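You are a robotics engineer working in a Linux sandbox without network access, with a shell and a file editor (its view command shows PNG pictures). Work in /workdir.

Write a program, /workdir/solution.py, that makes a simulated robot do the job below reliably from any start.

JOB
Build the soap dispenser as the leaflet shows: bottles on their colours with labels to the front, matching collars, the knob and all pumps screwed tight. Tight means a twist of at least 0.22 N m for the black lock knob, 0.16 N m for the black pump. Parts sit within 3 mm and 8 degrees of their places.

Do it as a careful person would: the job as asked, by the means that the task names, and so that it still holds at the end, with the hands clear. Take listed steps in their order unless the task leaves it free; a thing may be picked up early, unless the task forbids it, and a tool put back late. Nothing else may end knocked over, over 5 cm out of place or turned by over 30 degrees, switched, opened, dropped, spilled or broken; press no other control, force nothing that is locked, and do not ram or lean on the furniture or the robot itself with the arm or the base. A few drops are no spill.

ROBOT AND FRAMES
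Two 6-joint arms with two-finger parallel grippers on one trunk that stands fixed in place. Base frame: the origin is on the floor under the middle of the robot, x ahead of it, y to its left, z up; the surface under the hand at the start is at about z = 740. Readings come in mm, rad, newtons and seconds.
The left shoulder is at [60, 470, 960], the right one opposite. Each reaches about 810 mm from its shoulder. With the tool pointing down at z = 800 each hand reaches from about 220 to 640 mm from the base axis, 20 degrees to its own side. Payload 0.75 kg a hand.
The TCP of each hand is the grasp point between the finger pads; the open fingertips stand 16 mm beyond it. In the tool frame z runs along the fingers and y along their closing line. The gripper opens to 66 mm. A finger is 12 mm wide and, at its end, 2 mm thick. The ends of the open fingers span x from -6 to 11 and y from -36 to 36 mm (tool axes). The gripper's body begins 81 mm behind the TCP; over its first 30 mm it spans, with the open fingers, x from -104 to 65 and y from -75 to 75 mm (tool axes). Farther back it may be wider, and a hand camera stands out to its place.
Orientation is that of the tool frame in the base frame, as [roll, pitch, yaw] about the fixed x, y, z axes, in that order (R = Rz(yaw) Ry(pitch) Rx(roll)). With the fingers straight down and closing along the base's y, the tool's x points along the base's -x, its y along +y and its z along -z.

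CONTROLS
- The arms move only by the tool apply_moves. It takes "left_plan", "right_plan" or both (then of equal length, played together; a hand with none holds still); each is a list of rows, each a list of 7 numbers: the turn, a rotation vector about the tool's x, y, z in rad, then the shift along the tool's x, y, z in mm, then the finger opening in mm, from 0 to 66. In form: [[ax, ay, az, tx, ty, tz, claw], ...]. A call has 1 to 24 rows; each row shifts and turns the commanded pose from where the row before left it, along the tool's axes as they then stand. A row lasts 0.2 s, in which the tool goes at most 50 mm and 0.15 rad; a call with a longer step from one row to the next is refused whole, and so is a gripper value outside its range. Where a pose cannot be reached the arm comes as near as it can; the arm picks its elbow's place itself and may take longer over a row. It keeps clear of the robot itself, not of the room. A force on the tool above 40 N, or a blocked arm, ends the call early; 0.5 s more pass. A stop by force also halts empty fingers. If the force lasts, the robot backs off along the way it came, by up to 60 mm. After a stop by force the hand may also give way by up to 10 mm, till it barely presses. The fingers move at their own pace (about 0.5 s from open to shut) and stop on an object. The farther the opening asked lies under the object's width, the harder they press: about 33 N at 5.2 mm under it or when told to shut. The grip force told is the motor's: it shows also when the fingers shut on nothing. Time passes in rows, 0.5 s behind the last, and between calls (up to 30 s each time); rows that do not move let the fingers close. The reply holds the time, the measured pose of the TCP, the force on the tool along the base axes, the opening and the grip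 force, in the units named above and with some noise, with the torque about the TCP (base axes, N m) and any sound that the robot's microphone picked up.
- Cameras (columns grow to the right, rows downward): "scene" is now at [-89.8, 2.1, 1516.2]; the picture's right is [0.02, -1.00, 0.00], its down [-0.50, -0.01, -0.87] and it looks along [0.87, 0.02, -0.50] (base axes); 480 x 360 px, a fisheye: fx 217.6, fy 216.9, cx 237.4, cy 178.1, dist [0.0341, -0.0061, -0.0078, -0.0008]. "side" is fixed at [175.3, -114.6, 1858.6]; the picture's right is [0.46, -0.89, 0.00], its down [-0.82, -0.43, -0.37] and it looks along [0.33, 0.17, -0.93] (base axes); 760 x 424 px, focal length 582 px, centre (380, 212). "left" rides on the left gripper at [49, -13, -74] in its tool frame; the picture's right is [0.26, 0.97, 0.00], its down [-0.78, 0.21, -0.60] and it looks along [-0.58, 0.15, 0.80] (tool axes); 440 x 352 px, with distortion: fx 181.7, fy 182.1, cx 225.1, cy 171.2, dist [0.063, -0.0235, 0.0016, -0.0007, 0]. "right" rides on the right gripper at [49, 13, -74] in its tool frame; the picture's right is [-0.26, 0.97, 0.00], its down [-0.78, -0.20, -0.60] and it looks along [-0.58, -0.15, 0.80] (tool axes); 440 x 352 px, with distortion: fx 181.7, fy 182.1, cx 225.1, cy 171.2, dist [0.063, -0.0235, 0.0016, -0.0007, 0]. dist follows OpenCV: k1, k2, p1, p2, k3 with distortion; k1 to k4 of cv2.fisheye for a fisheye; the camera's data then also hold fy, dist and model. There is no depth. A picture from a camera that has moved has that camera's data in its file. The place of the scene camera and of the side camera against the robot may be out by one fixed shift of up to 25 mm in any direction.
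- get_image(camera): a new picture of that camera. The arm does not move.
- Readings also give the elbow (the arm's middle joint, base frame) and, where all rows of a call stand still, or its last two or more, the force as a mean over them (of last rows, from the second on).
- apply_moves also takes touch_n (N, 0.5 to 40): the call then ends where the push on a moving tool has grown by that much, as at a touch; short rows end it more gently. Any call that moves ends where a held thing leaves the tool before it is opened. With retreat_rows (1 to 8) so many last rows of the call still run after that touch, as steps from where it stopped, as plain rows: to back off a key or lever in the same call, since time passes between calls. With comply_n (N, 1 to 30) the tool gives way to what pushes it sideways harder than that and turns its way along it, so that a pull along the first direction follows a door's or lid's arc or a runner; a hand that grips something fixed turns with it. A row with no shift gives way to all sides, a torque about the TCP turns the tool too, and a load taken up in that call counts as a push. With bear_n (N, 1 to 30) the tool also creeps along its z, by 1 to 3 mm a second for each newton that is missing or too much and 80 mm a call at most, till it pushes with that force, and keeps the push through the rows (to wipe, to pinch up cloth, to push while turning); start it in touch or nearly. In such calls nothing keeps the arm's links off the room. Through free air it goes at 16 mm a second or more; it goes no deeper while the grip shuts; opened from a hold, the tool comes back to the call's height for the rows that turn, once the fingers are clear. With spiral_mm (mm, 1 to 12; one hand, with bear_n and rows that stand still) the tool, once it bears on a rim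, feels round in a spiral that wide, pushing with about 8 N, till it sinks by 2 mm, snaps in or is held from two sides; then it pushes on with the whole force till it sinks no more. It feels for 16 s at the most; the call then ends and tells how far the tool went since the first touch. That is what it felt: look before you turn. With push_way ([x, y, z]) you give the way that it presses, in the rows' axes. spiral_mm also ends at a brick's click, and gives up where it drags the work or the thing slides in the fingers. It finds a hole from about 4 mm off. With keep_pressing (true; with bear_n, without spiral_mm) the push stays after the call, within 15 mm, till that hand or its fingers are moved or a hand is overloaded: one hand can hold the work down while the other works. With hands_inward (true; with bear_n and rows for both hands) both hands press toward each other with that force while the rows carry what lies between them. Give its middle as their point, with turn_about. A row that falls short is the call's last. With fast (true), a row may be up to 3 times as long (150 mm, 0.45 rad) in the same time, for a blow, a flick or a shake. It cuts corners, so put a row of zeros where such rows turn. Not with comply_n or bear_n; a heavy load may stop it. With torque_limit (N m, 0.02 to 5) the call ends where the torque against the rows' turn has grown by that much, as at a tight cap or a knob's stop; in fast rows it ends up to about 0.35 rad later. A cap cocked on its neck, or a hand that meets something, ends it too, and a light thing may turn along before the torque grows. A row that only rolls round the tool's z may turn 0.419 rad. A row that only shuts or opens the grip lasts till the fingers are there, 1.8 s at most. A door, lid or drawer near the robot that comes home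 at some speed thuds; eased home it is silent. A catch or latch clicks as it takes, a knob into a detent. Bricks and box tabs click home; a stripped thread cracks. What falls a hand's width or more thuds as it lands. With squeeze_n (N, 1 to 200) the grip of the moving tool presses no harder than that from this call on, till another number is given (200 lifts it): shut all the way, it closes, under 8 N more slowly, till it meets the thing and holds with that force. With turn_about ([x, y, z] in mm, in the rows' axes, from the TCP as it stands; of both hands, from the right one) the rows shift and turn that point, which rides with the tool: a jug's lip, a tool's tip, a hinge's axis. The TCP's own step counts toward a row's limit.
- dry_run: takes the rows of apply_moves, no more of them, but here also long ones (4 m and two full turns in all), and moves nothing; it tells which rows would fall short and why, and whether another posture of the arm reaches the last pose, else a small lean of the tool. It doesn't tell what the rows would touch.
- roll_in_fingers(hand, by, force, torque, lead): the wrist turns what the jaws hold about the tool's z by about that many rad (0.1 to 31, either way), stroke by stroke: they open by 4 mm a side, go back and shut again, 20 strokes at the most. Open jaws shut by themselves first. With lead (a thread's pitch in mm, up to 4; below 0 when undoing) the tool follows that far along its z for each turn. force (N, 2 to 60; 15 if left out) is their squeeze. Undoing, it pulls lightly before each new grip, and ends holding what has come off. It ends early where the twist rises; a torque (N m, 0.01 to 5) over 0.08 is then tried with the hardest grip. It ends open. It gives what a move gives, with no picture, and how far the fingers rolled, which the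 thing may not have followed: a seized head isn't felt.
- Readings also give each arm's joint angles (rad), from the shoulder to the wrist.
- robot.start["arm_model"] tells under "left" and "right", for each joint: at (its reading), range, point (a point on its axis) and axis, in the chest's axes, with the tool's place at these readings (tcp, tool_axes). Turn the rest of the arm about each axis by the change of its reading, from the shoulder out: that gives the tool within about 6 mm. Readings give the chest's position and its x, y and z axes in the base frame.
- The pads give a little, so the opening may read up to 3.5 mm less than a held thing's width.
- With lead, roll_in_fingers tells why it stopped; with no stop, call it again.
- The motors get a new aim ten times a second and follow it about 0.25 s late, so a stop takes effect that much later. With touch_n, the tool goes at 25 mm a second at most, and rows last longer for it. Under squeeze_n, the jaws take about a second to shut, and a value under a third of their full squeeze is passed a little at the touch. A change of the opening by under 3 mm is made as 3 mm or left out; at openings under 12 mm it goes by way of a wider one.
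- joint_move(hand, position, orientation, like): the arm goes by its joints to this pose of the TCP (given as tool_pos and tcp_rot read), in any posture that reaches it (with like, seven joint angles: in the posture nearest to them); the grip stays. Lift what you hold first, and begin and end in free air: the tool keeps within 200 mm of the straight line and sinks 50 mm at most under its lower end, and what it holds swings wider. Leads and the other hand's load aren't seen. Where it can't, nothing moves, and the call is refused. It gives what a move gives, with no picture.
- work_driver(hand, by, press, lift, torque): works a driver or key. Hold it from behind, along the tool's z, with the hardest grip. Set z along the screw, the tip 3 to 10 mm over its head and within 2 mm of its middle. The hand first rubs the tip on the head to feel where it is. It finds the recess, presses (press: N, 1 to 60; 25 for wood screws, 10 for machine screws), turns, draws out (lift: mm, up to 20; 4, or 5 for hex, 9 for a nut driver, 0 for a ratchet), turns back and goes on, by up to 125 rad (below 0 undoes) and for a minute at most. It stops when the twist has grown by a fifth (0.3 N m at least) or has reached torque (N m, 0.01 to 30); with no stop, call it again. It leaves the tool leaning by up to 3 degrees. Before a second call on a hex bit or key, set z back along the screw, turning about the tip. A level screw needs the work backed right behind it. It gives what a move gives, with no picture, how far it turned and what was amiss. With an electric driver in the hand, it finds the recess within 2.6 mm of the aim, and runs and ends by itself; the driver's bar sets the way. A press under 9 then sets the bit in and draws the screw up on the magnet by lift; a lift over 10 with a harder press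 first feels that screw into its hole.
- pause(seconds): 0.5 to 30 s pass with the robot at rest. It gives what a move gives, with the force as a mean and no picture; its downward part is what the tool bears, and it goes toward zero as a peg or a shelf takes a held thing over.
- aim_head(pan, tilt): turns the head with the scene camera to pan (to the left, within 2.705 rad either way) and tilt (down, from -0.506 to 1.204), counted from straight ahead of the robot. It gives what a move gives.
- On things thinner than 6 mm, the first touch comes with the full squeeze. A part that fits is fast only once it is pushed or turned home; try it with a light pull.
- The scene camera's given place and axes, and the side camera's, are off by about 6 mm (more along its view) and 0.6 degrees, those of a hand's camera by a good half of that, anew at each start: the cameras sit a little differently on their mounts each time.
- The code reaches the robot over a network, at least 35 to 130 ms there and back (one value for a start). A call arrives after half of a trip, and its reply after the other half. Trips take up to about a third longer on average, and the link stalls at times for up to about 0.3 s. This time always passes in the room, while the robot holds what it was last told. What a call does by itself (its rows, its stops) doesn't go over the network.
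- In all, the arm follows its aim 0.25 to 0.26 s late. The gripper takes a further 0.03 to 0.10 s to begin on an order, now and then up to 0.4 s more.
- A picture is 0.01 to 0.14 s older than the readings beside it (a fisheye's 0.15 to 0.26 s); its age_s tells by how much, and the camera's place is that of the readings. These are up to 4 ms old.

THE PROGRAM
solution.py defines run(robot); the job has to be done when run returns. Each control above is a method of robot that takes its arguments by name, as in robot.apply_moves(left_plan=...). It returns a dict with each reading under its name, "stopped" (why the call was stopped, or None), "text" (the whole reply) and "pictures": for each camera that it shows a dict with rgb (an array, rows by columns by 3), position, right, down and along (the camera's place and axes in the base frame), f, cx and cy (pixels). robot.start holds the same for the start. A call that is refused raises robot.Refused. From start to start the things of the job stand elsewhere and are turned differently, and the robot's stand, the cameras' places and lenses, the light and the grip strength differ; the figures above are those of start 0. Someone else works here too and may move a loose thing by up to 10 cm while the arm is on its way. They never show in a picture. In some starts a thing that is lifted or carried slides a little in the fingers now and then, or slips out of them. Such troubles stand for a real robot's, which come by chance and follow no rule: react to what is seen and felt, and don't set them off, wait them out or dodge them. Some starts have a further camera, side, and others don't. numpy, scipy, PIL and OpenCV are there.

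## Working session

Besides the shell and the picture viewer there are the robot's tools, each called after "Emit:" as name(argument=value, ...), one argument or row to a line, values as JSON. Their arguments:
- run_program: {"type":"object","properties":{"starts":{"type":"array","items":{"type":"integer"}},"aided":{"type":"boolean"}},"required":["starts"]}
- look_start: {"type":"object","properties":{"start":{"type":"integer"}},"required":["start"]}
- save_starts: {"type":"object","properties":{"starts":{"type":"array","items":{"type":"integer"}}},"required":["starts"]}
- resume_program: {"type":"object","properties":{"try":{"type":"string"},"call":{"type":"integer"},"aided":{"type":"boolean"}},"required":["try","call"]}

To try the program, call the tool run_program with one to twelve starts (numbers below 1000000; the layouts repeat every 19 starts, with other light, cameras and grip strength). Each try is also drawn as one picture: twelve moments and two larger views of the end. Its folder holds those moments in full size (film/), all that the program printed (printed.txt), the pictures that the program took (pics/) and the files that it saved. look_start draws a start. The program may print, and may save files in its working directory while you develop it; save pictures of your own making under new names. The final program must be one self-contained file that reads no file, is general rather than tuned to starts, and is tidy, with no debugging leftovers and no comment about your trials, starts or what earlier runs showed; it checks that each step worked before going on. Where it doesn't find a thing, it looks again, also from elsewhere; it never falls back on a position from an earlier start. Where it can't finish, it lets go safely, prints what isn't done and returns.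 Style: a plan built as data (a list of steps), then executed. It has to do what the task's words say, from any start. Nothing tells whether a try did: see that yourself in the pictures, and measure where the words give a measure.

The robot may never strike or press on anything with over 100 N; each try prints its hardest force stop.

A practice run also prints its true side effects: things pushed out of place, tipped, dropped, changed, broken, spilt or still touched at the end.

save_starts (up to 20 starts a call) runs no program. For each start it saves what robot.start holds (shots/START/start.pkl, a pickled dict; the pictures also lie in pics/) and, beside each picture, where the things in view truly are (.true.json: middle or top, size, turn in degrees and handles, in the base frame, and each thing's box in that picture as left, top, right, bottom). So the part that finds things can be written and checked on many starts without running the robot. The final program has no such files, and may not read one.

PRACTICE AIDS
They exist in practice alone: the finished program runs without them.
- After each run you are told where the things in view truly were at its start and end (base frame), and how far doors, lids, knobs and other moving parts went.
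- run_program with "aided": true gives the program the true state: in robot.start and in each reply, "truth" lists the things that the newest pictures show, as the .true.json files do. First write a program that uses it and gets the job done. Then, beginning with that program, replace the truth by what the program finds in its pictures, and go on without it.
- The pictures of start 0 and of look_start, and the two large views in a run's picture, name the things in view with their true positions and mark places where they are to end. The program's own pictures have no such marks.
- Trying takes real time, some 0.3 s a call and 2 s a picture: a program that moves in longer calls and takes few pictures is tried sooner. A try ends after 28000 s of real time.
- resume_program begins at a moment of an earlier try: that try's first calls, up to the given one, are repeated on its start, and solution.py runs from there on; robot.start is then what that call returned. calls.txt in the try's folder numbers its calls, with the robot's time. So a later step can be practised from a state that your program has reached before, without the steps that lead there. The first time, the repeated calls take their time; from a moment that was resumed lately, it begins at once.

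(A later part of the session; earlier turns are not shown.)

```bash
cd /workdir; cat src/55_search.py src/70_cell.py
```

```text
# ---------------------------------------------------------------- finding things anywhere in a picture

WORK_AREA = np.array([[150.0, -760.0], [860.0, 680.0]])
LABEL_POINTS = np.mgrid[-15:16:6, -26.3:-26, 34:80:9].reshape(3, -1).T
SPOUT_POINTS = np.mgrid[-8:9:8, -31:-16:3.5, 40:41].reshape(3, -1).T  # along the spout and on both sides of it
SPOUT_TURNS = np.array([frame(rz(angle)) for angle in np.arange(72) * np.pi / 36])


class Lookout:
    """How to seek a kind of thing: the tint at a mark on it, the size of a search cell, the ways it may rest, the merit asked,
    its doubt, how far from a shoulder it may be, and how many outline samples are ample."""

    def __init__(self, tint, mark, cell, rests, least, doubt=STANDING, reach=720, ample=70):
        self.tint, self.mark, self.cell = TINTS.index(tint), np.array(mark, float), cell
        self.rests, self.least, self.doubt, self.reach, self.ample = rests, least, doubt, reach, ample


def headings(count, span=2 * np.pi, first=0.0, height=0.0, tilt=np.eye(3)):
    return [frame(rz(first + span * k / count) @ tilt, (0, 0, TABLE + height)) for k in range(count)]


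LYING_PUMPS = [rest for roll in (0.37, 2.77) for rest in headings(24, height=16.4, tilt=ry(1.53) @ rz(roll))]
LYING_BOTTLES = headings(24, height=26, tilt=ry(np.pi / 2))
LOOKOUTS = {
    "leaflet": Lookout("white", (0, -29, 132), 80, headings(11, 1.4, -2.2), 0.4, STANDING * [1, 1, 1, 2, 2, 1], 1100),
    "rack": Lookout("wood", (0, 0, RACK_TOP), 50, headings(20, np.pi), 0.6),
    "stand": Lookout("green", (0, POCKET_Y, FLOOR), 40, headings(48), 0.55),
    "plate": Lookout("metal", (22, 0, 4), 50, headings(48, height=REST_TOP), 0.68, ample=140),
    "knob": Lookout("black", (0, 0, 12), 30, headings(1), 0.85),
    "pump": Lookout("black", (0, 0, 9), 30, LYING_PUMPS, 0.68, LYING),
    **{f"{colour} bottle": Lookout(colour, (0, 0, 80), 40, headings(7, np.pi / 2), 0.55) for colour in COLOURS},
    **{f"{colour} collar": Lookout(colour, (0, 0, 9), 30, headings(1), 0.75) for colour in COLOURS},
}
AFTER_A_FALL = {
    "plate": [LOOKOUTS["plate"], Lookout("metal", (22, 0, 4), 50, headings(48), 0.68),
              *(Lookout("metal", (22, 0, 4), 50, headings(48, height=height, tilt=tilt), 0.68, PROPPED) for height, tilt in
                ((13, rx(-0.19)), (7, rx(0.25)), (10, ry(0.08)), (10, ry(-0.08))))],
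    **{kind: [LOOKOUTS[kind], Lookout(colour, (0, 0, 70), 50, LYING_BOTTLES, 0.55, LYING)]
       for kind, colour in zip(BOTTLES, COLOURS)},
}


def search_cells(view, lookout, scenery, near):
    """Middles of the cells in which the picture shows the tint of a mark and no known thing explains it."""
    level = apply(lookout.rests[0], lookout.mark)[2]
    likeness = view.likeness[lookout.tint]
    if lookout.tint == METAL:
        likeness = likeness - cv2.blur(likeness, (31, 31))
    pixels = np.argwhere((likeness > 0.25) & (view.clear > 0))[:, ::-1]
    if not len(pixels):
        return []
    points = view.on_level(pixels[::len(pixels) // 6000 + 1], level)
    points = points[np.all((points[:, :2] > WORK_AREA[0]) & (points[:, :2] < WORK_AREA[1]), 1)]
    points = points[np.min([norm((points - shoulder(side))[:, :2]) for side in SIDE], 0) < lookout.reach]
    if near is not None:
        points = points[norm(points[:, :2] - near[:2]) < 190]
    hits, depths = scenery.first_hits(view.eye, points)
    points = points[(hits < 0) | ((scenery.tints[hits] != lookout.tint) & (depths > norm(points - view.eye)))]
    cells, counts = np.unique(np.round(points[:, :2] / lookout.cell), axis=0, return_counts=True)
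    return [np.r_[cells[k] * lookout.cell, level] for k in np.argsort(-counts)[:60] if counts[k] > 1]


def breadth(normals):
    """1 for an outline that runs in many directions, down to 0 for a sliver, which any straight edge would match."""
    return ramp(np.linalg.eigvalsh(normals.T @ normals)[0] / max(len(normals), 1), 0.07, 0.17)


def best_shift(view, thing, pose, mark, reach):
    """The level shift of a pose at which its outline agrees best with the picture: agreement and new pose."""
    spot = apply(pose, mark)
    pixel = view.project(spot)
    rate = max(np.sqrt(abs(np.linalg.det(view.project(spot + np.eye(3)[:2]) - pixel))), 0.05)
    step = max(reach / 4, 1 / rate)
    outline, _ = view.bare_outline(thing, pose, max(1.5, rate * norm(np.ptp(thing.shape.skin, axis=0)) / 25))
    _, pixels, normals, _, _ = view.image_of(outline, pose)
    offsets = np.arange(-np.ceil(reach / step), np.ceil(reach / step) + 1) * step
    shifts = np.stack(np.meshgrid(offsets, offsets, [0]), -1).reshape(-1, 3)
    moved = pixels + (view.project(spot + shifts) - pixel)[:, None]
    scores = view.agreement(outline.tints, outline.signs, moved, max(1.2, 0.8 * step * rate) * normals).mean(1)
    return scores.max() * breadth(normals), shifted(pose, shifts[np.argmax(scores)])


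def guesses_on_table(view, thing, lookout, scenery, near):
    """Poses that a loose thing may have: agreement, pose, doubt and carrier."""
    poses = [shifted(rest, (cell - apply(rest, lookout.mark)) * [1, 1, 0])
             for cell in search_cells(view, lookout, scenery, near) for rest in lookout.rests]
    return [(*best_shift(view, thing, pose, lookout.mark, lookout.cell / 2), lookout.doubt, None) for pose in poses]


def guesses_in_rack(view, thing, rack):
    poses = [rack.pose() @ frame(rz(angle), (x, 0, RACK_TOP)) for x in RACK_HOLES for angle in np.arange(16) * np.pi / 8]
    return [(*best_shift(view, thing, pose, (0, 0, 25), 2.0), PERCHED, rack) for pose in poses]


def guesses_in_fingers(view, thing):
    """A held thing may have swung about the closing line, and slid along the fingers."""
    tool = thing.carrier.place()[0]
    poses = [tool @ frame(ry(swing), (0, 0, thing.handling.depth + slide)) @ frame(p=(0, 0, -thing.handling.depth))
             @ inverse(tool) @ thing.pose()
             for swing in np.arange(-12, 13) * 0.1 for slide in (-6, 0, 6)]
    return [(*best_shift(view, thing, pose, thing.handling.pinch, 5.0), GRIPPED, thing.carrier) for pose in poses]


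def guesses_on_seat(view, thing, carrier, seat):
    """A thing that was brought to a seat may lie there, or have stuck on its way down, askew."""
    tilts = [np.eye(3)] + [turned(tilt * rz(k * np.pi / 4)[0]) for tilt in (0.2, 0.4) for k in range(8)]
    poses = [lifted(carrier.pose() @ seat @ frame(tilt), rise) for tilt in tilts for rise in (0, 8, 16, 24)]
    guesses = [(*best_shift(view, thing, pose, LOOKOUTS[thing.kind].mark, 5.0), 2 * PERCHED, carrier) for pose in poses]
    return [(1.0, poses[0], SET_DOWN, carrier), *guesses]


def try_guess(view, probe, things, belief, fewest, pose, doubt, carrier):
    """Fits a guess to the picture and takes it back; gives its merit, which is less for a scanty outline, and its fitted pose."""
    saved = belief.saved()
    probe.put(pose, doubt, carrier)
    prior, merit = belief.state.copy(), 0.0
    for reaches in ((5, 4, 3), (3, 2), ()):
        outline = view.trace(probe, Scenery([*things, probe]))
        if len(outline) < 8:
            break
        if reaches:
            view.refine([outline], belief, prior, reaches)
        else:
            whole = len(view.bare_outline(probe, probe.pose(), 2.0)[0])
            ample = max(fewest, min(0.6 * whole, 45 if carrier else LOOKOUTS[probe.kind].ample))
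            merit = view.match(outline) * min(1.0, len(outline) / ample) ** 0.5
            merit *= 1.0 if carrier else breadth(view.image_of(outline, probe.pose())[2])
    pose = probe.pose()
    belief.restore(saved)
    view.refresh()
    return merit, pose


def search(view, thing, things, belief, near=None, so_far=0.0):
    """Seeks a thing all over a picture, or near a place, and puts it where it matches well, and better than so far."""
    probe, things = copy.copy(thing), [other for other in things if other is not thing and not other.astray]
    probe.shape, scenery, fewest, least = SHAPES[thing.kind], Scenery(things), 22, LOOKOUTS[thing.kind].least
    if thing.held:
        guesses = guesses_in_fingers(view, probe)
        fewest, least = max(22, 0.7 * len(view.trace(probe, Scenery([*things, probe])))), min(least, 0.58)
    else:
        lookouts = thing.fallen and AFTER_A_FALL.get(thing.kind) or [LOOKOUTS[thing.kind]]
        guesses = [guess for lookout in lookouts for guess in guesses_on_table(view, probe, lookout, scenery, near)]
        if thing.bound_for:
            guesses += guesses_on_seat(view, probe, *thing.bound_for)
        if thing.kind == "pump":
            guesses += [guess for rack in things if rack.kind == "rack" and rack.known
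                        for guess in guesses_in_rack(view, probe, rack)]
    tried, best = [], (max(least, so_far + 0.1), None)
    for agreement, pose, doubt, carrier in sorted(guesses, key=lambda guess: -guess[0])[:300]:
        skin = apply(pose, probe.shape.skin)
        if agreement < 0.15 or len(tried) == 10:
            break
        neighbours = sum(norm(skin - other).min() < 60 for other in tried)
        if any(norm(skin - other).max() < (7 if carrier else 14) for other in tried) or neighbours > 3 and not thing.held:
            continue
        room = 0 if carrier else 8
        if scenery.gaps(apply(pose, [LOOKOUTS[thing.kind].mark]), floor=0)[0] > room and scenery.gaps(skin, floor=0).min() > -12:
            tried.append(skin)
            merit, fitted = try_guess(view, probe, things, belief, fewest, pose, doubt, carrier)
            merit += 0.1 * (doubt is SET_DOWN)  # the seat itself is the likeliest place
            if merit > best[0]:
                best = merit, (fitted, doubt, carrier)
    if best[1]:
        thing.put(*best[1])
        thing.sightings, thing.spout_votes = 0, 0.0
        if not thing.carrier:
            thing.shape, thing.label_votes = probe.shape, np.zeros(4)
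    return bool(best[1])


def label_votes(view, bottle, scenery):
    """For each of a bottle's four faces: above 0 where the picture shows paper, below 0 where it shows none."""
    votes, own = np.zeros(4), scenery.first[bottle] + np.arange(len(bottle.shape.solids))
    for k in range(4):
        face = bottle.pose() @ frame(rz(k * np.pi / 2))
        points = apply(face, LABEL_POINTS)
        pixels = view.project(points)
        shown = (view.pick(view.clear, pixels) > 0) & np.isin(scenery.first_hits(view.eye, points)[0], own)
        facing = unit(view.eye - points.mean(0)) @ -face[:3, 1]
        if facing > 0.15 and shown.sum() > 8:
            bare = np.mean(view.pick(view.likeness[bottle.shape.tints[0]], pixels[shown]) > 0.6)
            votes[k] = (1 - 2 * bare) * min(1.0, shown.mean() * cv2.contourArea(cv2.convexHull(pixels.astype(np.float32))) / 40)
    return votes


def note_label(view, bottle, scenery):
    """Once the label's face is seen, or the three others are, the bottle's frame is turned to have it in front."""
    votes = bottle.label_votes = np.clip(bottle.label_votes + label_votes(view, bottle, scenery), -1.5, 1.5)
    face = int(np.argmax(votes))
    if votes[face] > 0.6 or np.sort(votes)[2] < -0.6 < votes[face]:
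        bottle.rest, bottle.label_votes = bottle.rest @ frame(rz(face * np.pi / 2)), np.roll(votes, -face)
        bottle.shape = LABELLED[bottle.kind]


def spout_votes(view, pump, things):
    """For each turn of a pump about its axis: above 0 where the picture shows a black strip in the spout's place, else below."""
    scenery = Scenery([*(thing for thing in things if thing is not pump), fixture("pump body", pump.pose())])
    points = apply_each(pump.pose() @ SPOUT_TURNS, SPOUT_POINTS).reshape(-1, 3)
    pixels, (hits, depths) = view.project(points), scenery.first_hits(view.eye, points)
    telling = (view.pick(view.clear, pixels) > 0) & (depths > norm(points - view.eye)) & (scenery.tints[hits] != BLACK)
    black = (telling * view.pick(view.likeness[BLACK], pixels)).reshape(len(SPOUT_TURNS), 3, -1)
    votes = black[:, 1] * (2 - 0.5 * (black[:, 0] + black[:, 2])) - telling.reshape(black.shape)[:, 1]
    return votes.mean(1) - np.any(points[:, 2].reshape(len(votes), -1) < TABLE - 8, 1)


def note_spout(view, pump, things):
    """Turns a pump about its axis where the pictures show its spout elsewhere than believed."""
    votes = pump.spout_votes = 0.6 * pump.spout_votes + spout_votes(view, pump, things)
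    best = np.argmax(votes + 0.5 * (np.roll(votes, 1) + np.roll(votes, -1)))
    if votes[best] > max(0.3, votes[[-1, 0, 1]].max() + 0.35):
        pump.put(pump.pose() @ SPOUT_TURNS[best], np.maximum(pump.slack, TURNED) * 0.5, pump.carrier)
        pump.spout_votes = np.roll(votes, -best)


# ---------------------------------------------------------------- looking and moving

LARGE = ("leaflet", "rack", *BOTTLES, "stand")
SMALL = ("plate", *COLLARS, "pump", "pump", "pump", "knob")
SURVEY_VIEWS = [("right", 470, -540, 0.0), ("right", 330, -300, 1.2), ("right", 500, -280, -0.6), ("right", 380, -70, 0.3),
                ("left", 300, 330, 0.6), ("left", 500, 300, -0.9), ("left", 340, 60, 1.2), ("left", 480, 60, 0.0)]


def patch(x, y, reach):
    """Points on a square of the table."""
    return np.mgrid[-1:1:5j, -1:1:5j, 0:1].reshape(3, -1).T * reach + [x, y, TABLE + 15]


class Cell:
    """The robot, and what it knows of the things on the table."""

    def __init__(self, robot):
        self.link, self.belief = Link(robot), Belief()
        self.arms = {side: Arm(self.link, side, self.belief) for side in SIDE}
        self.head, self.tried, self.ground, self.unseen = Camera(self.belief), None, None, list(SURVEY_VIEWS)
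        self.things = [Thing(self.belief, kind) for kind in ("room", "rest", *LARGE, *SMALL)]
        self.thing("room").put(np.eye(4), SURE)
        for arm in self.arms.values():
            self.view_from(arm, robot.start["pictures"][arm.side])

    def thing(self, kind):
        return next(thing for thing in self.things if thing.kind == kind)

    def held_by(self, arm):
        return next((thing for thing in self.things if thing.known and thing.carrier is arm.hand), None)

    def scenery(self, *without, more=()):
        """What a hand has to keep clear of; a wall may stand close beyond the outermost things."""
        things = [thing for thing in self.things if thing.known and not thing.held]
        ys = [thing.pose()[1, 3] for thing in things]
        walls = [fixture("wall", frame(p=(0, y, 0))) for y in (min(-725, min(ys) - 150), max(725, max(ys) + 150))]
        return Scenery([thing for thing in (*things, *walls, *more) if thing not in without])

    def view_from(self, arm, picture):
        arm.hand.note_posture()
        view = View(picture, arm.camera, arm.hand, arm.width())
        if arm.width() > OPEN - 1:
            arm.camera.mounted = arm.camera.mounted or fit_mount(view, self.belief)
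            arm.camera.last_open_view = view
        return view

    def look_over(self):
        """Seeks the large things with the head's camera."""
        picture = self.link.call("get_image", camera="scene")["pictures"]["scene"]
        self.head.mount(picture, SCENE_CAMERA_DOUBT)
        view = View(picture, self.head)
        found = [thing for thing in map(self.thing, LARGE) if not thing.known and search(view, thing, self.things, self.belief)]
        fit(view, found, self.things, self.belief)
        for thing in found:
            thing.doubt(0.4 * STANDING)

    def look(self, arm, seeking=()):
        """Brings the belief up to date from a picture of the hand's camera; gives the things that it confirms."""
        view = self.view_from(arm, self.link.call("get_image", camera=arm.side)["pictures"][arm.side])
        for thing in self.things:
            thing.sightings *= thing.found
            if thing.fixed and thing.carrier and thing.kind not in THREADS:
                self.belief.fade(thing.part, 0.7, 0.7 * SEATED)
        seen = observe(view, self.things, self.belief)
        for thing, (match, size) in seen.items():
            if match > 0.5 or size > 30 and (view.is_near(thing) or not thing.proven):
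                asked = 0.65 if thing in seeking and thing.kind == "pump" else 0.35 if thing.proven or thing.held else 0.5
                thing.astray = match < asked and not thing.fixed
        missing = [thing for thing in self.things
                   if thing.kind in LOOKOUTS and (thing.astray and thing in seen or thing in seeking)]
        new = [thing for thing, (match, size) in seen.items()
               if thing.held and match < 0.65 and size > 30 and search(view, thing, self.things, self.belief, so_far=match)]
        failed = set()
        for thing in missing:
            if thing.kind not in failed and not thing.found and not thing.held:
                near = None if thing in seeking else thing.pose()[:3, 3]
                new.append(thing) if search(view, thing, self.things, self.belief, near) else failed.add(thing.kind)
        if new:
            seen.update(fit(view, new, self.things, self.belief))
        if self.thing("plate") in new and not self.thing("rest").known:
            self.thing("rest").put(lifted(self.thing("plate").pose(), -REST_TOP), SURE, self.thing("plate"))
        confirmed = [thing for thing, (match, size) in seen.items() if match > 0.5 and size >= 12]
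        for thing in confirmed:
            thing.sightings += 1
            if thing.kind in LABELLED and not thing.fixed:
                note_label(view, thing, Scenery(self.things))
            if thing.kind == "pump" and not thing.held and view.is_near(thing, 320):
                note_spout(view, thing, self.things)
        return confirmed

    def park(self, arm):
        if not arm.parked:
            self.move(arm, frame(pointing(0.6 * SIDE[arm.side]), (250, -580 * SIDE[arm.side], 1060)))
            arm.parked = True

    def travel(self, arm, goal):
        """Takes a hand to a goal through free air, with the other arm out of the way."""
        for other in self.arms.values():
            if other is not arm:
                self.park(other)
        arm.parked = False
        self.move(arm, goal)

    def move(self, arm, goal):
        arm.take_command()
        if not arm.follow(timed(arm.side, route(arm, self.scenery(), goal, self.held_by(arm)))):
            raise Trouble(f"the {arm.side} arm was stopped on its way")

    def look_at(self, points, sides=tuple(SIDE), seeking=(), **wishes):
        """Looks at points from the best viewpoint of the given arms."""
        options = [(cost + 0.7 * arm.parked, arm, tool) for side in sides if not self.held_by(self.arms[side])
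                   for cost, arm, tool in viewpoints(self.arms[side], self.scenery(), points, **wishes)[:3]]
        for _, arm, tool in sorted(options, key=lambda option: option[0]):
            arm.claw = OPEN
            with contextlib.suppress(NoWay):
                self.travel(arm, tool)
                return self.look(arm, seeking)
        return []

    def confirm(self, thing, arm):
        """Makes sure that a thing is where it is believed to be, from the hand's place or else from others."""
        if thing in self.look(arm):
            return
        for yaw in (None, 1.0, -1.0):
            if thing in self.look_at(apply(thing.pose(), thing.shape.skin[::7]), [arm.side], yaw=yaw):
                return
        thing.astray = True
        raise Trouble(f"the {thing.kind} is not where it should be")

    def look_from_behind(self, arm):
        """Draws a leaning hand back till its camera takes in what lies below it, looks, and returns."""
        tool, (middles, radii) = arm.pose(), bulk(arm, self.held_by(arm))
        for rise in (30, 70, 110, 150):
            behind = shifted(tool, rise * UP - 100 * unit(tool[:3, 2] * [1, 1, 0]))
            if strain(arm, behind) < np.inf and self.scenery().gaps(apply(behind, middles), radii).min() > 15:
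                self.move(arm, behind)
                self.look(arm)
                self.move(arm, tool)
                return

    def inspect(self, thing):
        """Looks at a thing closely, from three sides."""
        for yaw in (0.0, 1.0, -1.0):
            self.look_at(apply(thing.pose(), thing.shape.skin[::7]), seeking=[thing], yaw=yaw, distances=(130, 170))

    def seek(self, thing):
        """Looks over the table, spot by spot and from several sides, till a thing is found and a second look bears that out."""
        rack = self.thing("rack")
        hints = [thing.pose()[:3, 3]] if thing.known or thing.fallen else []
        if thing.kind == "pump" and rack.known:
            hints += [apply(rack.pose(), (x, 0, 0)) for x in (-150, 150, 0)]
        spots = [np.array([x, y, TABLE]) for x in (270, 430, 590) for y in range(-600, 601, 200)]
        spots = hints + sorted(spots, key=lambda spot: min(norm(spot - hint) for hint in hints or [spots[3]]))
        views = [(spot, yaw) for spot in hints for yaw in (0.0, 1.2, -1.2)]
        views += [(spot, yaw) for yaw in (0.0, 1.2) for spot in spots]
        for spot, yaw in views:
            if thing.found and not thing.proven:
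                thing.astray = thing not in self.look_at(apply(thing.pose(), thing.shape.skin[::7]), yaw=yaw)
            if thing.proven:
                return
            self.look_at(patch(*spot[:2], 90), seeking=[thing], yaw=yaw)
        if not thing.found:
            raise Impasse(f"the {thing.kind} was not found")

    def seek_label(self, bottle):
        """Looks at a bottle's unseen faces till the label's face is known."""
        for attempt in range(5):
            if bottle.shape is LABELLED[bottle.kind]:
                return
            faces = [bottle.pose() @ frame(rz(k * np.pi / 2)) for k in range(4) if bottle.label_votes[k] > -0.6]
            faces = sorted(faces or [bottle.pose()], key=lambda face: -face[0, 1])
            face = faces[attempt // 2 % len(faces)]
            self.look_at(apply(face, LABEL_POINTS), facing=-face[:3, 1] @ rz(0.5 * (attempt % 2)))
        if bottle.shape is not LABELLED[bottle.kind]:
            raise Trouble(f"the label of the {bottle.kind} was not found")
```

```bash
cd /workdir; cat src/60_planning.py src/90_run.py
```

```text
# ---------------------------------------------------------------- planning

HAND_BODY = np.array([*([0, y, -82, 24] for y in (-52, -26, 0, 26, 52)), [50, -11, -84, 16], [50, 11, -84, 16],
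                      [-86, 0, -110, 35], [-45, 0, -115, 26], [0, 0, -130, 34], [0, 0, -170, 36], [0, 0, -205, 45]], float)
JOINT_SPARE = np.array([0.05, 0.06, 0.22, 0.1, 0.1, 0.1])
JOINT_EASE = np.array([0.3, 0.3, 0.45, 0.8, 0.5, 0.5])
STANDOFF = 75.0
CRUISE = TABLE + 160  # hands and loads travel above this level where they can
FLUSH = 16.0  # the depth of a grip with the very fingertips, which are set down on the table for it
DETOUR = 3.2  # the cost of setting a part down to take it anew

Seats = namedtuple("Seats", "carrier poses rims")  # poses on the carrier; heights at which the part may catch on its way down
Move = namedtuple("Move", "cost arm handling grasp seats seat")


def hand_balls(opening):
    """Balls that fill the hand: their middles, their radii, and the gap wanted round each."""
    rise = np.array([1, 5, 10, 16, 24, 34, 46, 60, 74.0])
    half, radius = np.minimum(5.5 + 0.33 * rise, 26), np.minimum(1 + 0.215 * rise, 12)
    fingers = [np.c_[2 + across * (half - radius), side * (opening / 2 + 0.1 * rise + radius), 16 - rise, radius]
               for side in (-1, 1) for across in (-1, 0, 1)]
    balls = np.vstack([*fingers, HAND_BODY])
    return balls[:, :3], balls[:, 3], np.clip(1.5 + 0.3 * (16 - balls[:, 2]), 2, 25)


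def strain(arm, tools):
    """The cost of tool poses from the joints' nearness to their limits; infinite out of reach."""
    q = joints_for(arm.side, tools) - arm.offsets()
    room = np.minimum(q - JOINT_LOW, JOINT_HIGH - q)
    costs = np.sum(ramp(room - JOINT_SPARE, JOINT_EASE, 0) ** 2 + 5 * ramp(room, JOINT_SPARE, 0), -1)
    return np.where(room.min(-1) > 0, costs, np.inf)


def crowding(scenery, tools, opening):
    """The cost of tool poses from the hand's nearness to things; infinite where it would touch."""
    middles, radii, wanted = hand_balls(opening)
    ease = (scenery.gaps(apply_each(tools, middles), radii) / wanted).min(-1)
    return np.where(ease > 0, 4 * ramp(ease, 1, 0) ** 2 + 5 * ramp(ease, 0.25, 0), np.inf)


class Handling:
    """A way to hold a part: across a pinch point that lies depth beyond the TCP, at various yaws and leans."""

    def __init__(self, kind, width, opening, pinch, depth, leans, yaws=np.arange(24) * np.pi / 12, cost=0.0):
        self.width, self.opening, self.pinch, self.depth, self.leans = width, opening, np.array(pinch, float), depth, leans
        grasps = np.array([self.grasp(yaw, lean) for lean in leans for yaw in yaws])
        middles, radii, _ = hand_balls(width + 3)
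        clear = Scenery([fixture(kind, np.eye(4))]).gaps(apply_each(grasps, middles), radii, floor=-1e3).min(1) > 1
        self.grasps, self.costs = grasps[clear], np.repeat(cost + np.abs(leans) + (np.array(leans) < 0) * 0.2, len(yaws))[clear]

    def grasp(self, yaw, lean):
        R = pointing(yaw, lean)
        return frame(R, self.pinch + 4 * abs(lean) * UP - R @ [1.5, 0, self.depth])


CARRYING = {
    "plate": [Handling("plate", 31.8, 52, (0, 43, 2), 4.5, (-0.3, 0, 0.1, 0.2, 0.3, 0.4, 0.55, 0.7, 0.85),
                       (-np.pi / 2, np.pi / 2)),
              Handling("plate", 31.8, 52, (0, 40, 2), 10, (-0.12, -0.07, 0.05), (-np.pi / 2, np.pi / 2), 1.5),
              Handling("plate", 31.8, 52, (0, 36, 2), FLUSH, (0, 0.15, 0.3, 0.45), (-np.pi / 2, np.pi / 2), 6.0),
              *(Handling("plate", 53.4, OPEN, (x, 0, 2), depth, (0, 0.15, 0.3, 0.45, 0.6), (0, np.pi), cost)
                for x in (-35, 35) for depth, cost in ((6, 1.5), (11, 5.0), (FLUSH, 6.0)))],
    "knob": [Handling("knob", 28, 52, (0, 0, 10.5), 11, (-0.3, 0, 0.2, 0.4, 0.55, 0.7))],
    "pump": [Handling("pump", 32.8, 54, (0, 0, 10), 10, (-0.3, 0, 0.25, 0.5, 0.7)),
             Handling("pump", 32.8, 48, (0, 0, 7), 12, (-1.3, -1.15, -1.0, 0.85, 1.0, 1.15, 1.3), np.arange(36) * np.pi / 18),
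             Handling("pump", 11, 26, (0, 0, -21), 9, (-1.9, -1.57, -1.25, 1.25, 1.57, 1.9), cost=0.5)],
    **dict.fromkeys(BOTTLES, [Handling("blue bottle", 23.6, 50, (0, 0, 116), 7, (-0.3, 0, 0.2, 0.4, 0.6, 0.8)),
                              Handling("blue bottle", 52, OPEN, (0, 0, 58), 6, (-1.0, 0.8, 1.0, 1.2),
                                       np.arange(4) * np.pi / 2, 4.0)]),
    **dict.fromkeys(COLLARS, [Handling("blue collar", 39.4, 60, (0, 0, 5.5), 13, (-0.3, 0, 0.2, 0.4, 0.55))]),
}


def site_costs(arm, scenery, opening, grasps, seats):
    """For each seat and grasp, the cost of coming to the tool pose from behind and of rising from it."""
    tools = (seats.carrier.pose() @ seats.poses if seats.carrier else seats.poses)[:, None] @ grasps
    behind, above = within_reach(arm.side, backed(tools, STANDOFF)), lifted(tools, max(seats.rims, default=0) + 6)
    costs = strain(arm, tools) + 0.3 * strain(arm, behind) + 0.6 * strain(arm, above)
    for pose in arm.shunned:
        costs += 2 * ramp(norm(apply_each(tools, HAND_BODY[:, :3]) - apply(pose, HAND_BODY[:, :3])).max(-1), 70, 25)
    for poses in (tools, backed(tools, 30), behind, above) if scenery else ():
        reached = np.isfinite(costs)
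        if reached.any():
            costs[reached] += (1.0 if poses is tools else 0.3) * crowding(scenery, poses[reached], opening)
    return costs


def overhung(thing, pose):
    """How far a part at a pose has to come forward to be clear of the robot's platform above it."""
    return max(0.0, PLATFORM_EDGE + 12 - apply(pose, thing.shape.skin)[:, 0].min())


def spare_seats(cell, thing):
    """Where a part can be set down for a while: the plate on its rest, the others on the table, a pump also in the rack."""
    scenery, rack, rest, spares = cell.scenery(thing), cell.thing("rack"), cell.thing("rest"), []
    if thing.kind == "plate":
        poses = [rest.pose() @ frame(rz(yaw + skew)) @ frame(p=(0, y, REST_TOP))
                 for yaw in (0, np.pi) for skew in (-0.2, 0, 0.2) for y in (-20, 0, 19)]
        poses = [pose for pose in poses if overhung(thing, pose) < 13]
        scenery = cell.scenery(thing, rest)
    else:
        grid, room, rests = (40, 60, LYING_PUMPS[::3]) if thing.kind == "pump" else (20, 30, headings(8))
        spots = np.mgrid[220:641:grid, -480:321:grid, 0:1].reshape(3, -1).T
        spots = spots[scenery.gaps(spots + (TABLE + 8) * UP, cap=room, floor=0) >= room]
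        poses = [shifted(pose, spot) for spot in spots
                 if cv2.pointPolygonTest(cell.ground, spot[:2].tolist(), True) > 10 for pose in rests]
    if poses:
        poses = np.array(poses)
        spares.append(Seats(None, poses[scenery.gaps(apply_each(poses, thing.shape.skin[::3]), cap=10, floor=0).min(1) > 8], ()))
    if thing.kind == "pump":
        holes = [hole for hole in np.array([(x, 0, RACK_TOP) for x in RACK_HOLES])
                 if scenery.gaps(apply(rack.pose(), [hole + 15 * UP]))[0] > 5]
        spares.append(Seats(rack, np.array([frame(rz(k * np.pi / 6), hole) for hole in holes for k in range(12)]), (94, 23)))
    return [spare for spare in spares if len(spare.poses)]


def plan_move(cell, thing, seats, detours=True, obstacles=()):
    """The best way to bring a part to its seats: straight there, or first to a spare seat from which that is easier."""
    arms, scenery = cell.arms.values(), cell.scenery(thing, more=obstacles)

    def costs(arm, handling, grasps, places, checked=True):
        return site_costs(arm, checked and scenery, handling.opening, grasps, places)

    def holds_at(places):
        """Arms and grasps that serve at one of the places, with their costs."""
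        options = [(arm, handling, handling.costs + costs(arm, handling, handling.grasps, places).min(0) + 0.7 * arm.parked)
                   for arm in arms for handling in CARRYING[thing.kind]]
        least = min(cost.min() for _, _, cost in options) + 2 * DETOUR
        return [(arm, handling, handling.grasps[cost < least], cost[cost < least])
                for arm, handling, cost in options if cost.min() < least]

    def least_costs(holds, places, checked):
        return np.min([(cost + costs(arm, handling, grasps, places, checked)).min(1) for arm, handling, grasps, cost in holds], 0)

    def cheapest(places, extra):
        tables = [(cost + costs(arm, handling, grasps, places) + extra, arm, handling, grasps)
                  for arm, handling, grasps, cost in starts]
        table, arm, handling, grasps = min(tables, key=lambda entry: entry[0].min())
        seat, grasp = np.unravel_index(table.argmin(), table.shape)
        return Move(table.min(), arm, handling, grasps[grasp], places, places.poses[seat])

    starts = [(arm, thing.handling, (inverse(thing.pose()) @ arm.pose())[None], 0) for arm in arms if thing.carrier is arm.hand]
    starts = starts or holds_at(Seats(None, thing.pose()[None], (94 if thing.carrier or thing.kind == "pump" else 0,)))
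    if not starts:
        return Move(np.inf, *[None] * 5)
    best = cheapest(seats, 0)
    ends = detours and best.cost > DETOUR and holds_at(seats)
    for spare in spare_seats(cell, thing) if ends else ():
        poses = spare.carrier.pose() @ spare.poses if spare.carrier else spare.poses
        squeeze = 2 * ramp(scenery.gaps(apply_each(poses, thing.shape.skin), floor=0).min(1), 30, 10) * (not spare.carrier)
        chosen = np.argsort(least_costs(starts, spare, False) + squeeze + least_costs(ends, spare, False))[:30]
        spare = spare._replace(poses=spare.poses[chosen])
        best = min(best, cheapest(spare, (DETOUR + squeeze[chosen] + least_costs(ends, spare, True))[:, None]),
                   key=lambda move: move.cost)
    return best


def path_rows(side, path):
    """How many rows each stretch of a joint path takes, and the tool's poses along it."""
    poses = np.array([forward(side, q) for q in path])
    cosines = (np.einsum("kij,kij->k", poses[1:, :3, :3], poses[:-1, :3, :3]) - 1) / 2
    rows = [norm(np.diff(poses[:, :3, 3], axis=0)) / 38, np.arccos(np.clip(cosines, -1, 1)) / 0.135,
            np.abs(np.diff(path, axis=0)).max(1) / 0.16]
    return np.max(rows, 0) + 1e-6, poses


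def bulk(arm, held):
    """Balls that fill a hand and its load: their middles in the tool's frame, and their radii."""
    middles, radii, _ = hand_balls(max(arm.width(), arm.claw))
    load = apply(inverse(arm.pose()) @ held.pose(), held.shape.skin) if held else np.zeros((0, 3))
    return np.vstack([middles, load]), np.r_[radii, np.zeros(len(load))]


def route(arm, scenery, goal, held):
    """Joint waypoints to a goal that keep the hand and its load clear."""
    middles, radii = bulk(arm, held)

    def leg(a, b, tight_ends):
        rows, poses = path_rows(arm.side, np.linspace(a, b, int(np.abs(b - a).max() / 0.07) + 4))
        balls = apply_each(poses, middles)
        gaps = scenery.gaps(balls, radii, 35.0).min(1)
        sideways = norm(np.diff(poses[:, :2, 3], axis=0)) / 38
        low = ramp((balls[1:, :, 2] - radii).min(1), CRUISE, CRUISE - 40) @ sideways
        at_ends = [max(gaps[end], -3.0) if end else gaps[end] for end in tight_ends]
        lack = min([10.0, *(gap - 0.3 * abs(gap) - 0.5 for gap in at_ends)]) - gaps.min()
        return rows.sum() + 1.5 * low + 25 * ramp(gaps[1:], 35, 0) ** 2 @ rows + 300 * (lack > 0) + 1e4 * (lack > 4)

    def stops_near(q):
        pose = forward(arm.side, q)
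        inward = unit((shoulder(arm.side) - pose[:3, 3]) * [1, 1, 0])
        poses = [shifted(pose, up * UP + back * inward)
                 for up in (40, 90, 150) for back in (0, 60, 140) if pose[2, 3] + up < 1120]
        stops = [joints_for(arm.side, pose) for pose in (*poses, backed(pose, 60))]
        stops += [q - (0, up, 0, 0, 0, 0) for up in (0.15, 0.3)]
        return [q] + [stop for stop in stops if within_limits(stop - arm.offsets())]

    start, end = arm.joints(), joints_for(arm.side, within_reach(arm.side, goal))
    starts = [(leg(start, stop, [0]), stop) for stop in stops_near(start)]
    ends = [(leg(stop, end, [-1]), stop) for stop in stops_near(end)]
    pairs = sorted(((a + b + np.abs(p - q).max() / 0.16, a + b, p, q) for a, p in starts for b, q in ends),
                   key=lambda pair: pair[0])
    best = 1e4, None
    for least, so_far, p, q in pairs:
        if least < best[0]:
            cost = so_far + leg(p, q, [0] * (p is start) + [-1] * (q is end))
            best = min(best, (cost, [start, p, q, end]), key=lambda option: option[0])
    if best[1] is None:
        raise NoWay("there is no clear way for the arm")
    return best[1]


def timed(side, waypoints):
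    """One joint position for each row along waypoints, eased at both ends."""
    path = np.vstack([np.linspace(a, b, 12) for a, b in zip(waypoints, waypoints[1:])])
    times = np.r_[0, np.cumsum(path_rows(side, path)[0])]
    paces = np.r_[0.35, 0.7, np.ones(max(int(times[-1] - 1.0), 0)), 0.7, 0.35]
    moments = np.cumsum(paces) / paces.sum() * times[-1]
    return np.transpose([np.interp(moments, times, joint) for joint in path.T])


def viewpoints(arm, scenery, points, yaw=None, facing=None, distances=(170, 240, 310)):
    """Tool poses from which the hand's camera sees points well, with their costs, best first."""
    middle, view = points.mean(0), arm.camera.last_open_view
    bearing = np.arctan2(*(middle - shoulder(arm.side))[[1, 0]])
    turns, leans, backs = np.array([(turn, lean, back) for turn in np.arange(-7, 8) * 0.35
                                    for lean in (-0.25, 0.0, 0.25, 0.5, 0.75) for back in distances]).T
    axes = np.array([frame(pointing(bearing + turn, lean), middle) for turn, lean in zip(turns, leans)])
    tools = backed(axes, backs[:, None])
    tools = np.vstack([tools, shifted(tools, tools[:, :3, 0] * backs[:, None] * 0.6)])
    eyes = tools @ inverse(arm.pose()) @ arm.camera.pose()
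    local = (points - eyes[:, None, :3, 3]) @ eyes[:, :3, :3]
    shown = (view.pick(view.clear, view.through_lens(local)) > 0) & (local[..., 2] > 40)
    costs = 0.5 * strain(arm, tools) + 6 * (1 - shown.mean(1)) + norm(eyes[:, :3, 3] - middle) / 300
    costs += 0.1 * np.abs(joints_for(arm.side, tools) - arm.joints()).max(1) + 2 * ramp(tools[:, 2, 3], CRUISE + 30, CRUISE - 30)
    if yaw is not None:
        costs += np.tile(np.abs(turns - yaw * SIDE[arm.side]), 2)
    if facing is not None:
        costs += 8 * ramp(unit(eyes[:, :3, 3] - middle) @ facing, 0.5, 0.1)
    best = [k for k in np.argsort(costs)[:25] if costs[k] < np.inf]
    for k in best:
        depths = scenery.first_hits(eyes[k, :3, 3], points)[1]
        hidden = shown[k] & (depths < norm(points - eyes[k, :3, 3]) - 30)
        costs[k] += 6 * np.mean(hidden) + 2 * crowding(scenery, tools[k], OPEN + 20)
    return sorted(((costs[k], arm, tools[k]) for k in best if costs[k] < np.inf), key=lambda option: option[0])


# ---------------------------------------------------------------- the job

Step = namedtuple("Step", "action kind place rims words")
ATTEMPTS = 10
SETBACKS = (Trouble, ValueError, cv2.error)  # the last two come from a picture that yields no usable fit


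def build_plan(stand):
    """The leaflet's steps in its order; each arm starts with the pocket that is farthest from it."""
    rightward = sorted(COLOURS, key=lambda colour: -apply(stand.pose(), (POCKET_X[colour], 0, 0))[1])
    on_post = (0, POST_Y, STUD_TOP - 6), (6,)
    plan = [Step(make_room, "pump", None, (), "move the pumps clear of the stand")]
    plan += [Step(fit_part, f"{colour} bottle", (POCKET_X[colour], POCKET_Y, FLOOR), (15,),
                  f"stand the {colour} bottle on its colour")
             for colour in reversed(rightward)]
    plan += [Step(fit_part, "plate", (0, POCKET_Y, SHOULDERS), (27, 18), "lay the lock plate over the necks"),
             Step(fit_part, "knob", *on_post, "set the lock knob on the post"),
             Step(tighten, "knob", *on_post, "screw the lock knob tight")]
    plan += [Step(fit_part, f"{colour} collar", (POCKET_X[colour], POCKET_Y, PLATE_TOP), (23,),
                  f"put the {colour} collar on its bottle")
             for colour in reversed(rightward)]
    for colour in rightward:
        in_neck = (POCKET_X[colour], POCKET_Y, NECK_TOP - 8), (102, 31, 8)
        plan += [Step(fit_part, "pump", *in_neck, f"set a pump into the {colour} bottle"),
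                 Step(tighten, "pump", *in_neck, f"screw the pump of the {colour} bottle tight")]
    return plan


def recover(cell):
    """After trouble: notes what has left the fingers, and takes the hand out of its tight spot."""
    if cell.tried:
        cell.tried[0].shunned.append(cell.tried[1])
    for arm in cell.arms.values():
        held = cell.held_by(arm)
        if held and holds(arm, held):
            for _ in range(2):
                bottom = apply(held.pose(), held.shape.skin)[:, 2].min()
                arm.go(within_reach(arm.side, lifted(arm.pose(), np.clip(TABLE + 155 - bottom, 5, 120))), 12.0, free=False)
                held.doubt(2 * GRIPPED)
                cell.look(arm)
            continue
        if held:
            held.lose()
        if not arm.parked:
            arm.let_go(arm.claw or min(arm.width() + 24, OPEN), 50 if arm.pose()[2, 3] < CRUISE + 30 else 0)


def perform(cell, step):
    for _ in range(ATTEMPTS):
        cell.tried = None
        try:
            if step.action(cell, step):
                return
        except SETBACKS as trouble:
            print(f"While trying to {step.words}: {trouble}.")
            recover(cell)
    raise Impasse(f"it was not possible to {step.words}")


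def finish(cell):
    """Sets down what a hand still holds, and takes both hands away."""
    for arm in cell.arms.values():
        held = cell.held_by(arm)
        if held:
            set_aside(cell, held)
        cell.park(arm)


def run(robot):
    cell, plan = Cell(robot), None
    try:
        perform(cell, Step(survey, None, None, (), "find the things"))
        plan = build_plan(cell.thing("stand"))
        while plan:
            perform(cell, plan[0])
            plan.pop(0)
        print("The dispenser is built.")
    except (Impasse, *SETBACKS) as trouble:
        print(f"Giving up: {trouble}. Not done:", "; ".join(step.words for step in plan) if plan else "the whole job")
    try:
        finish(cell)
    except SETBACKS as trouble:
        print(f"The hands could not be cleared: {trouble}.")
```

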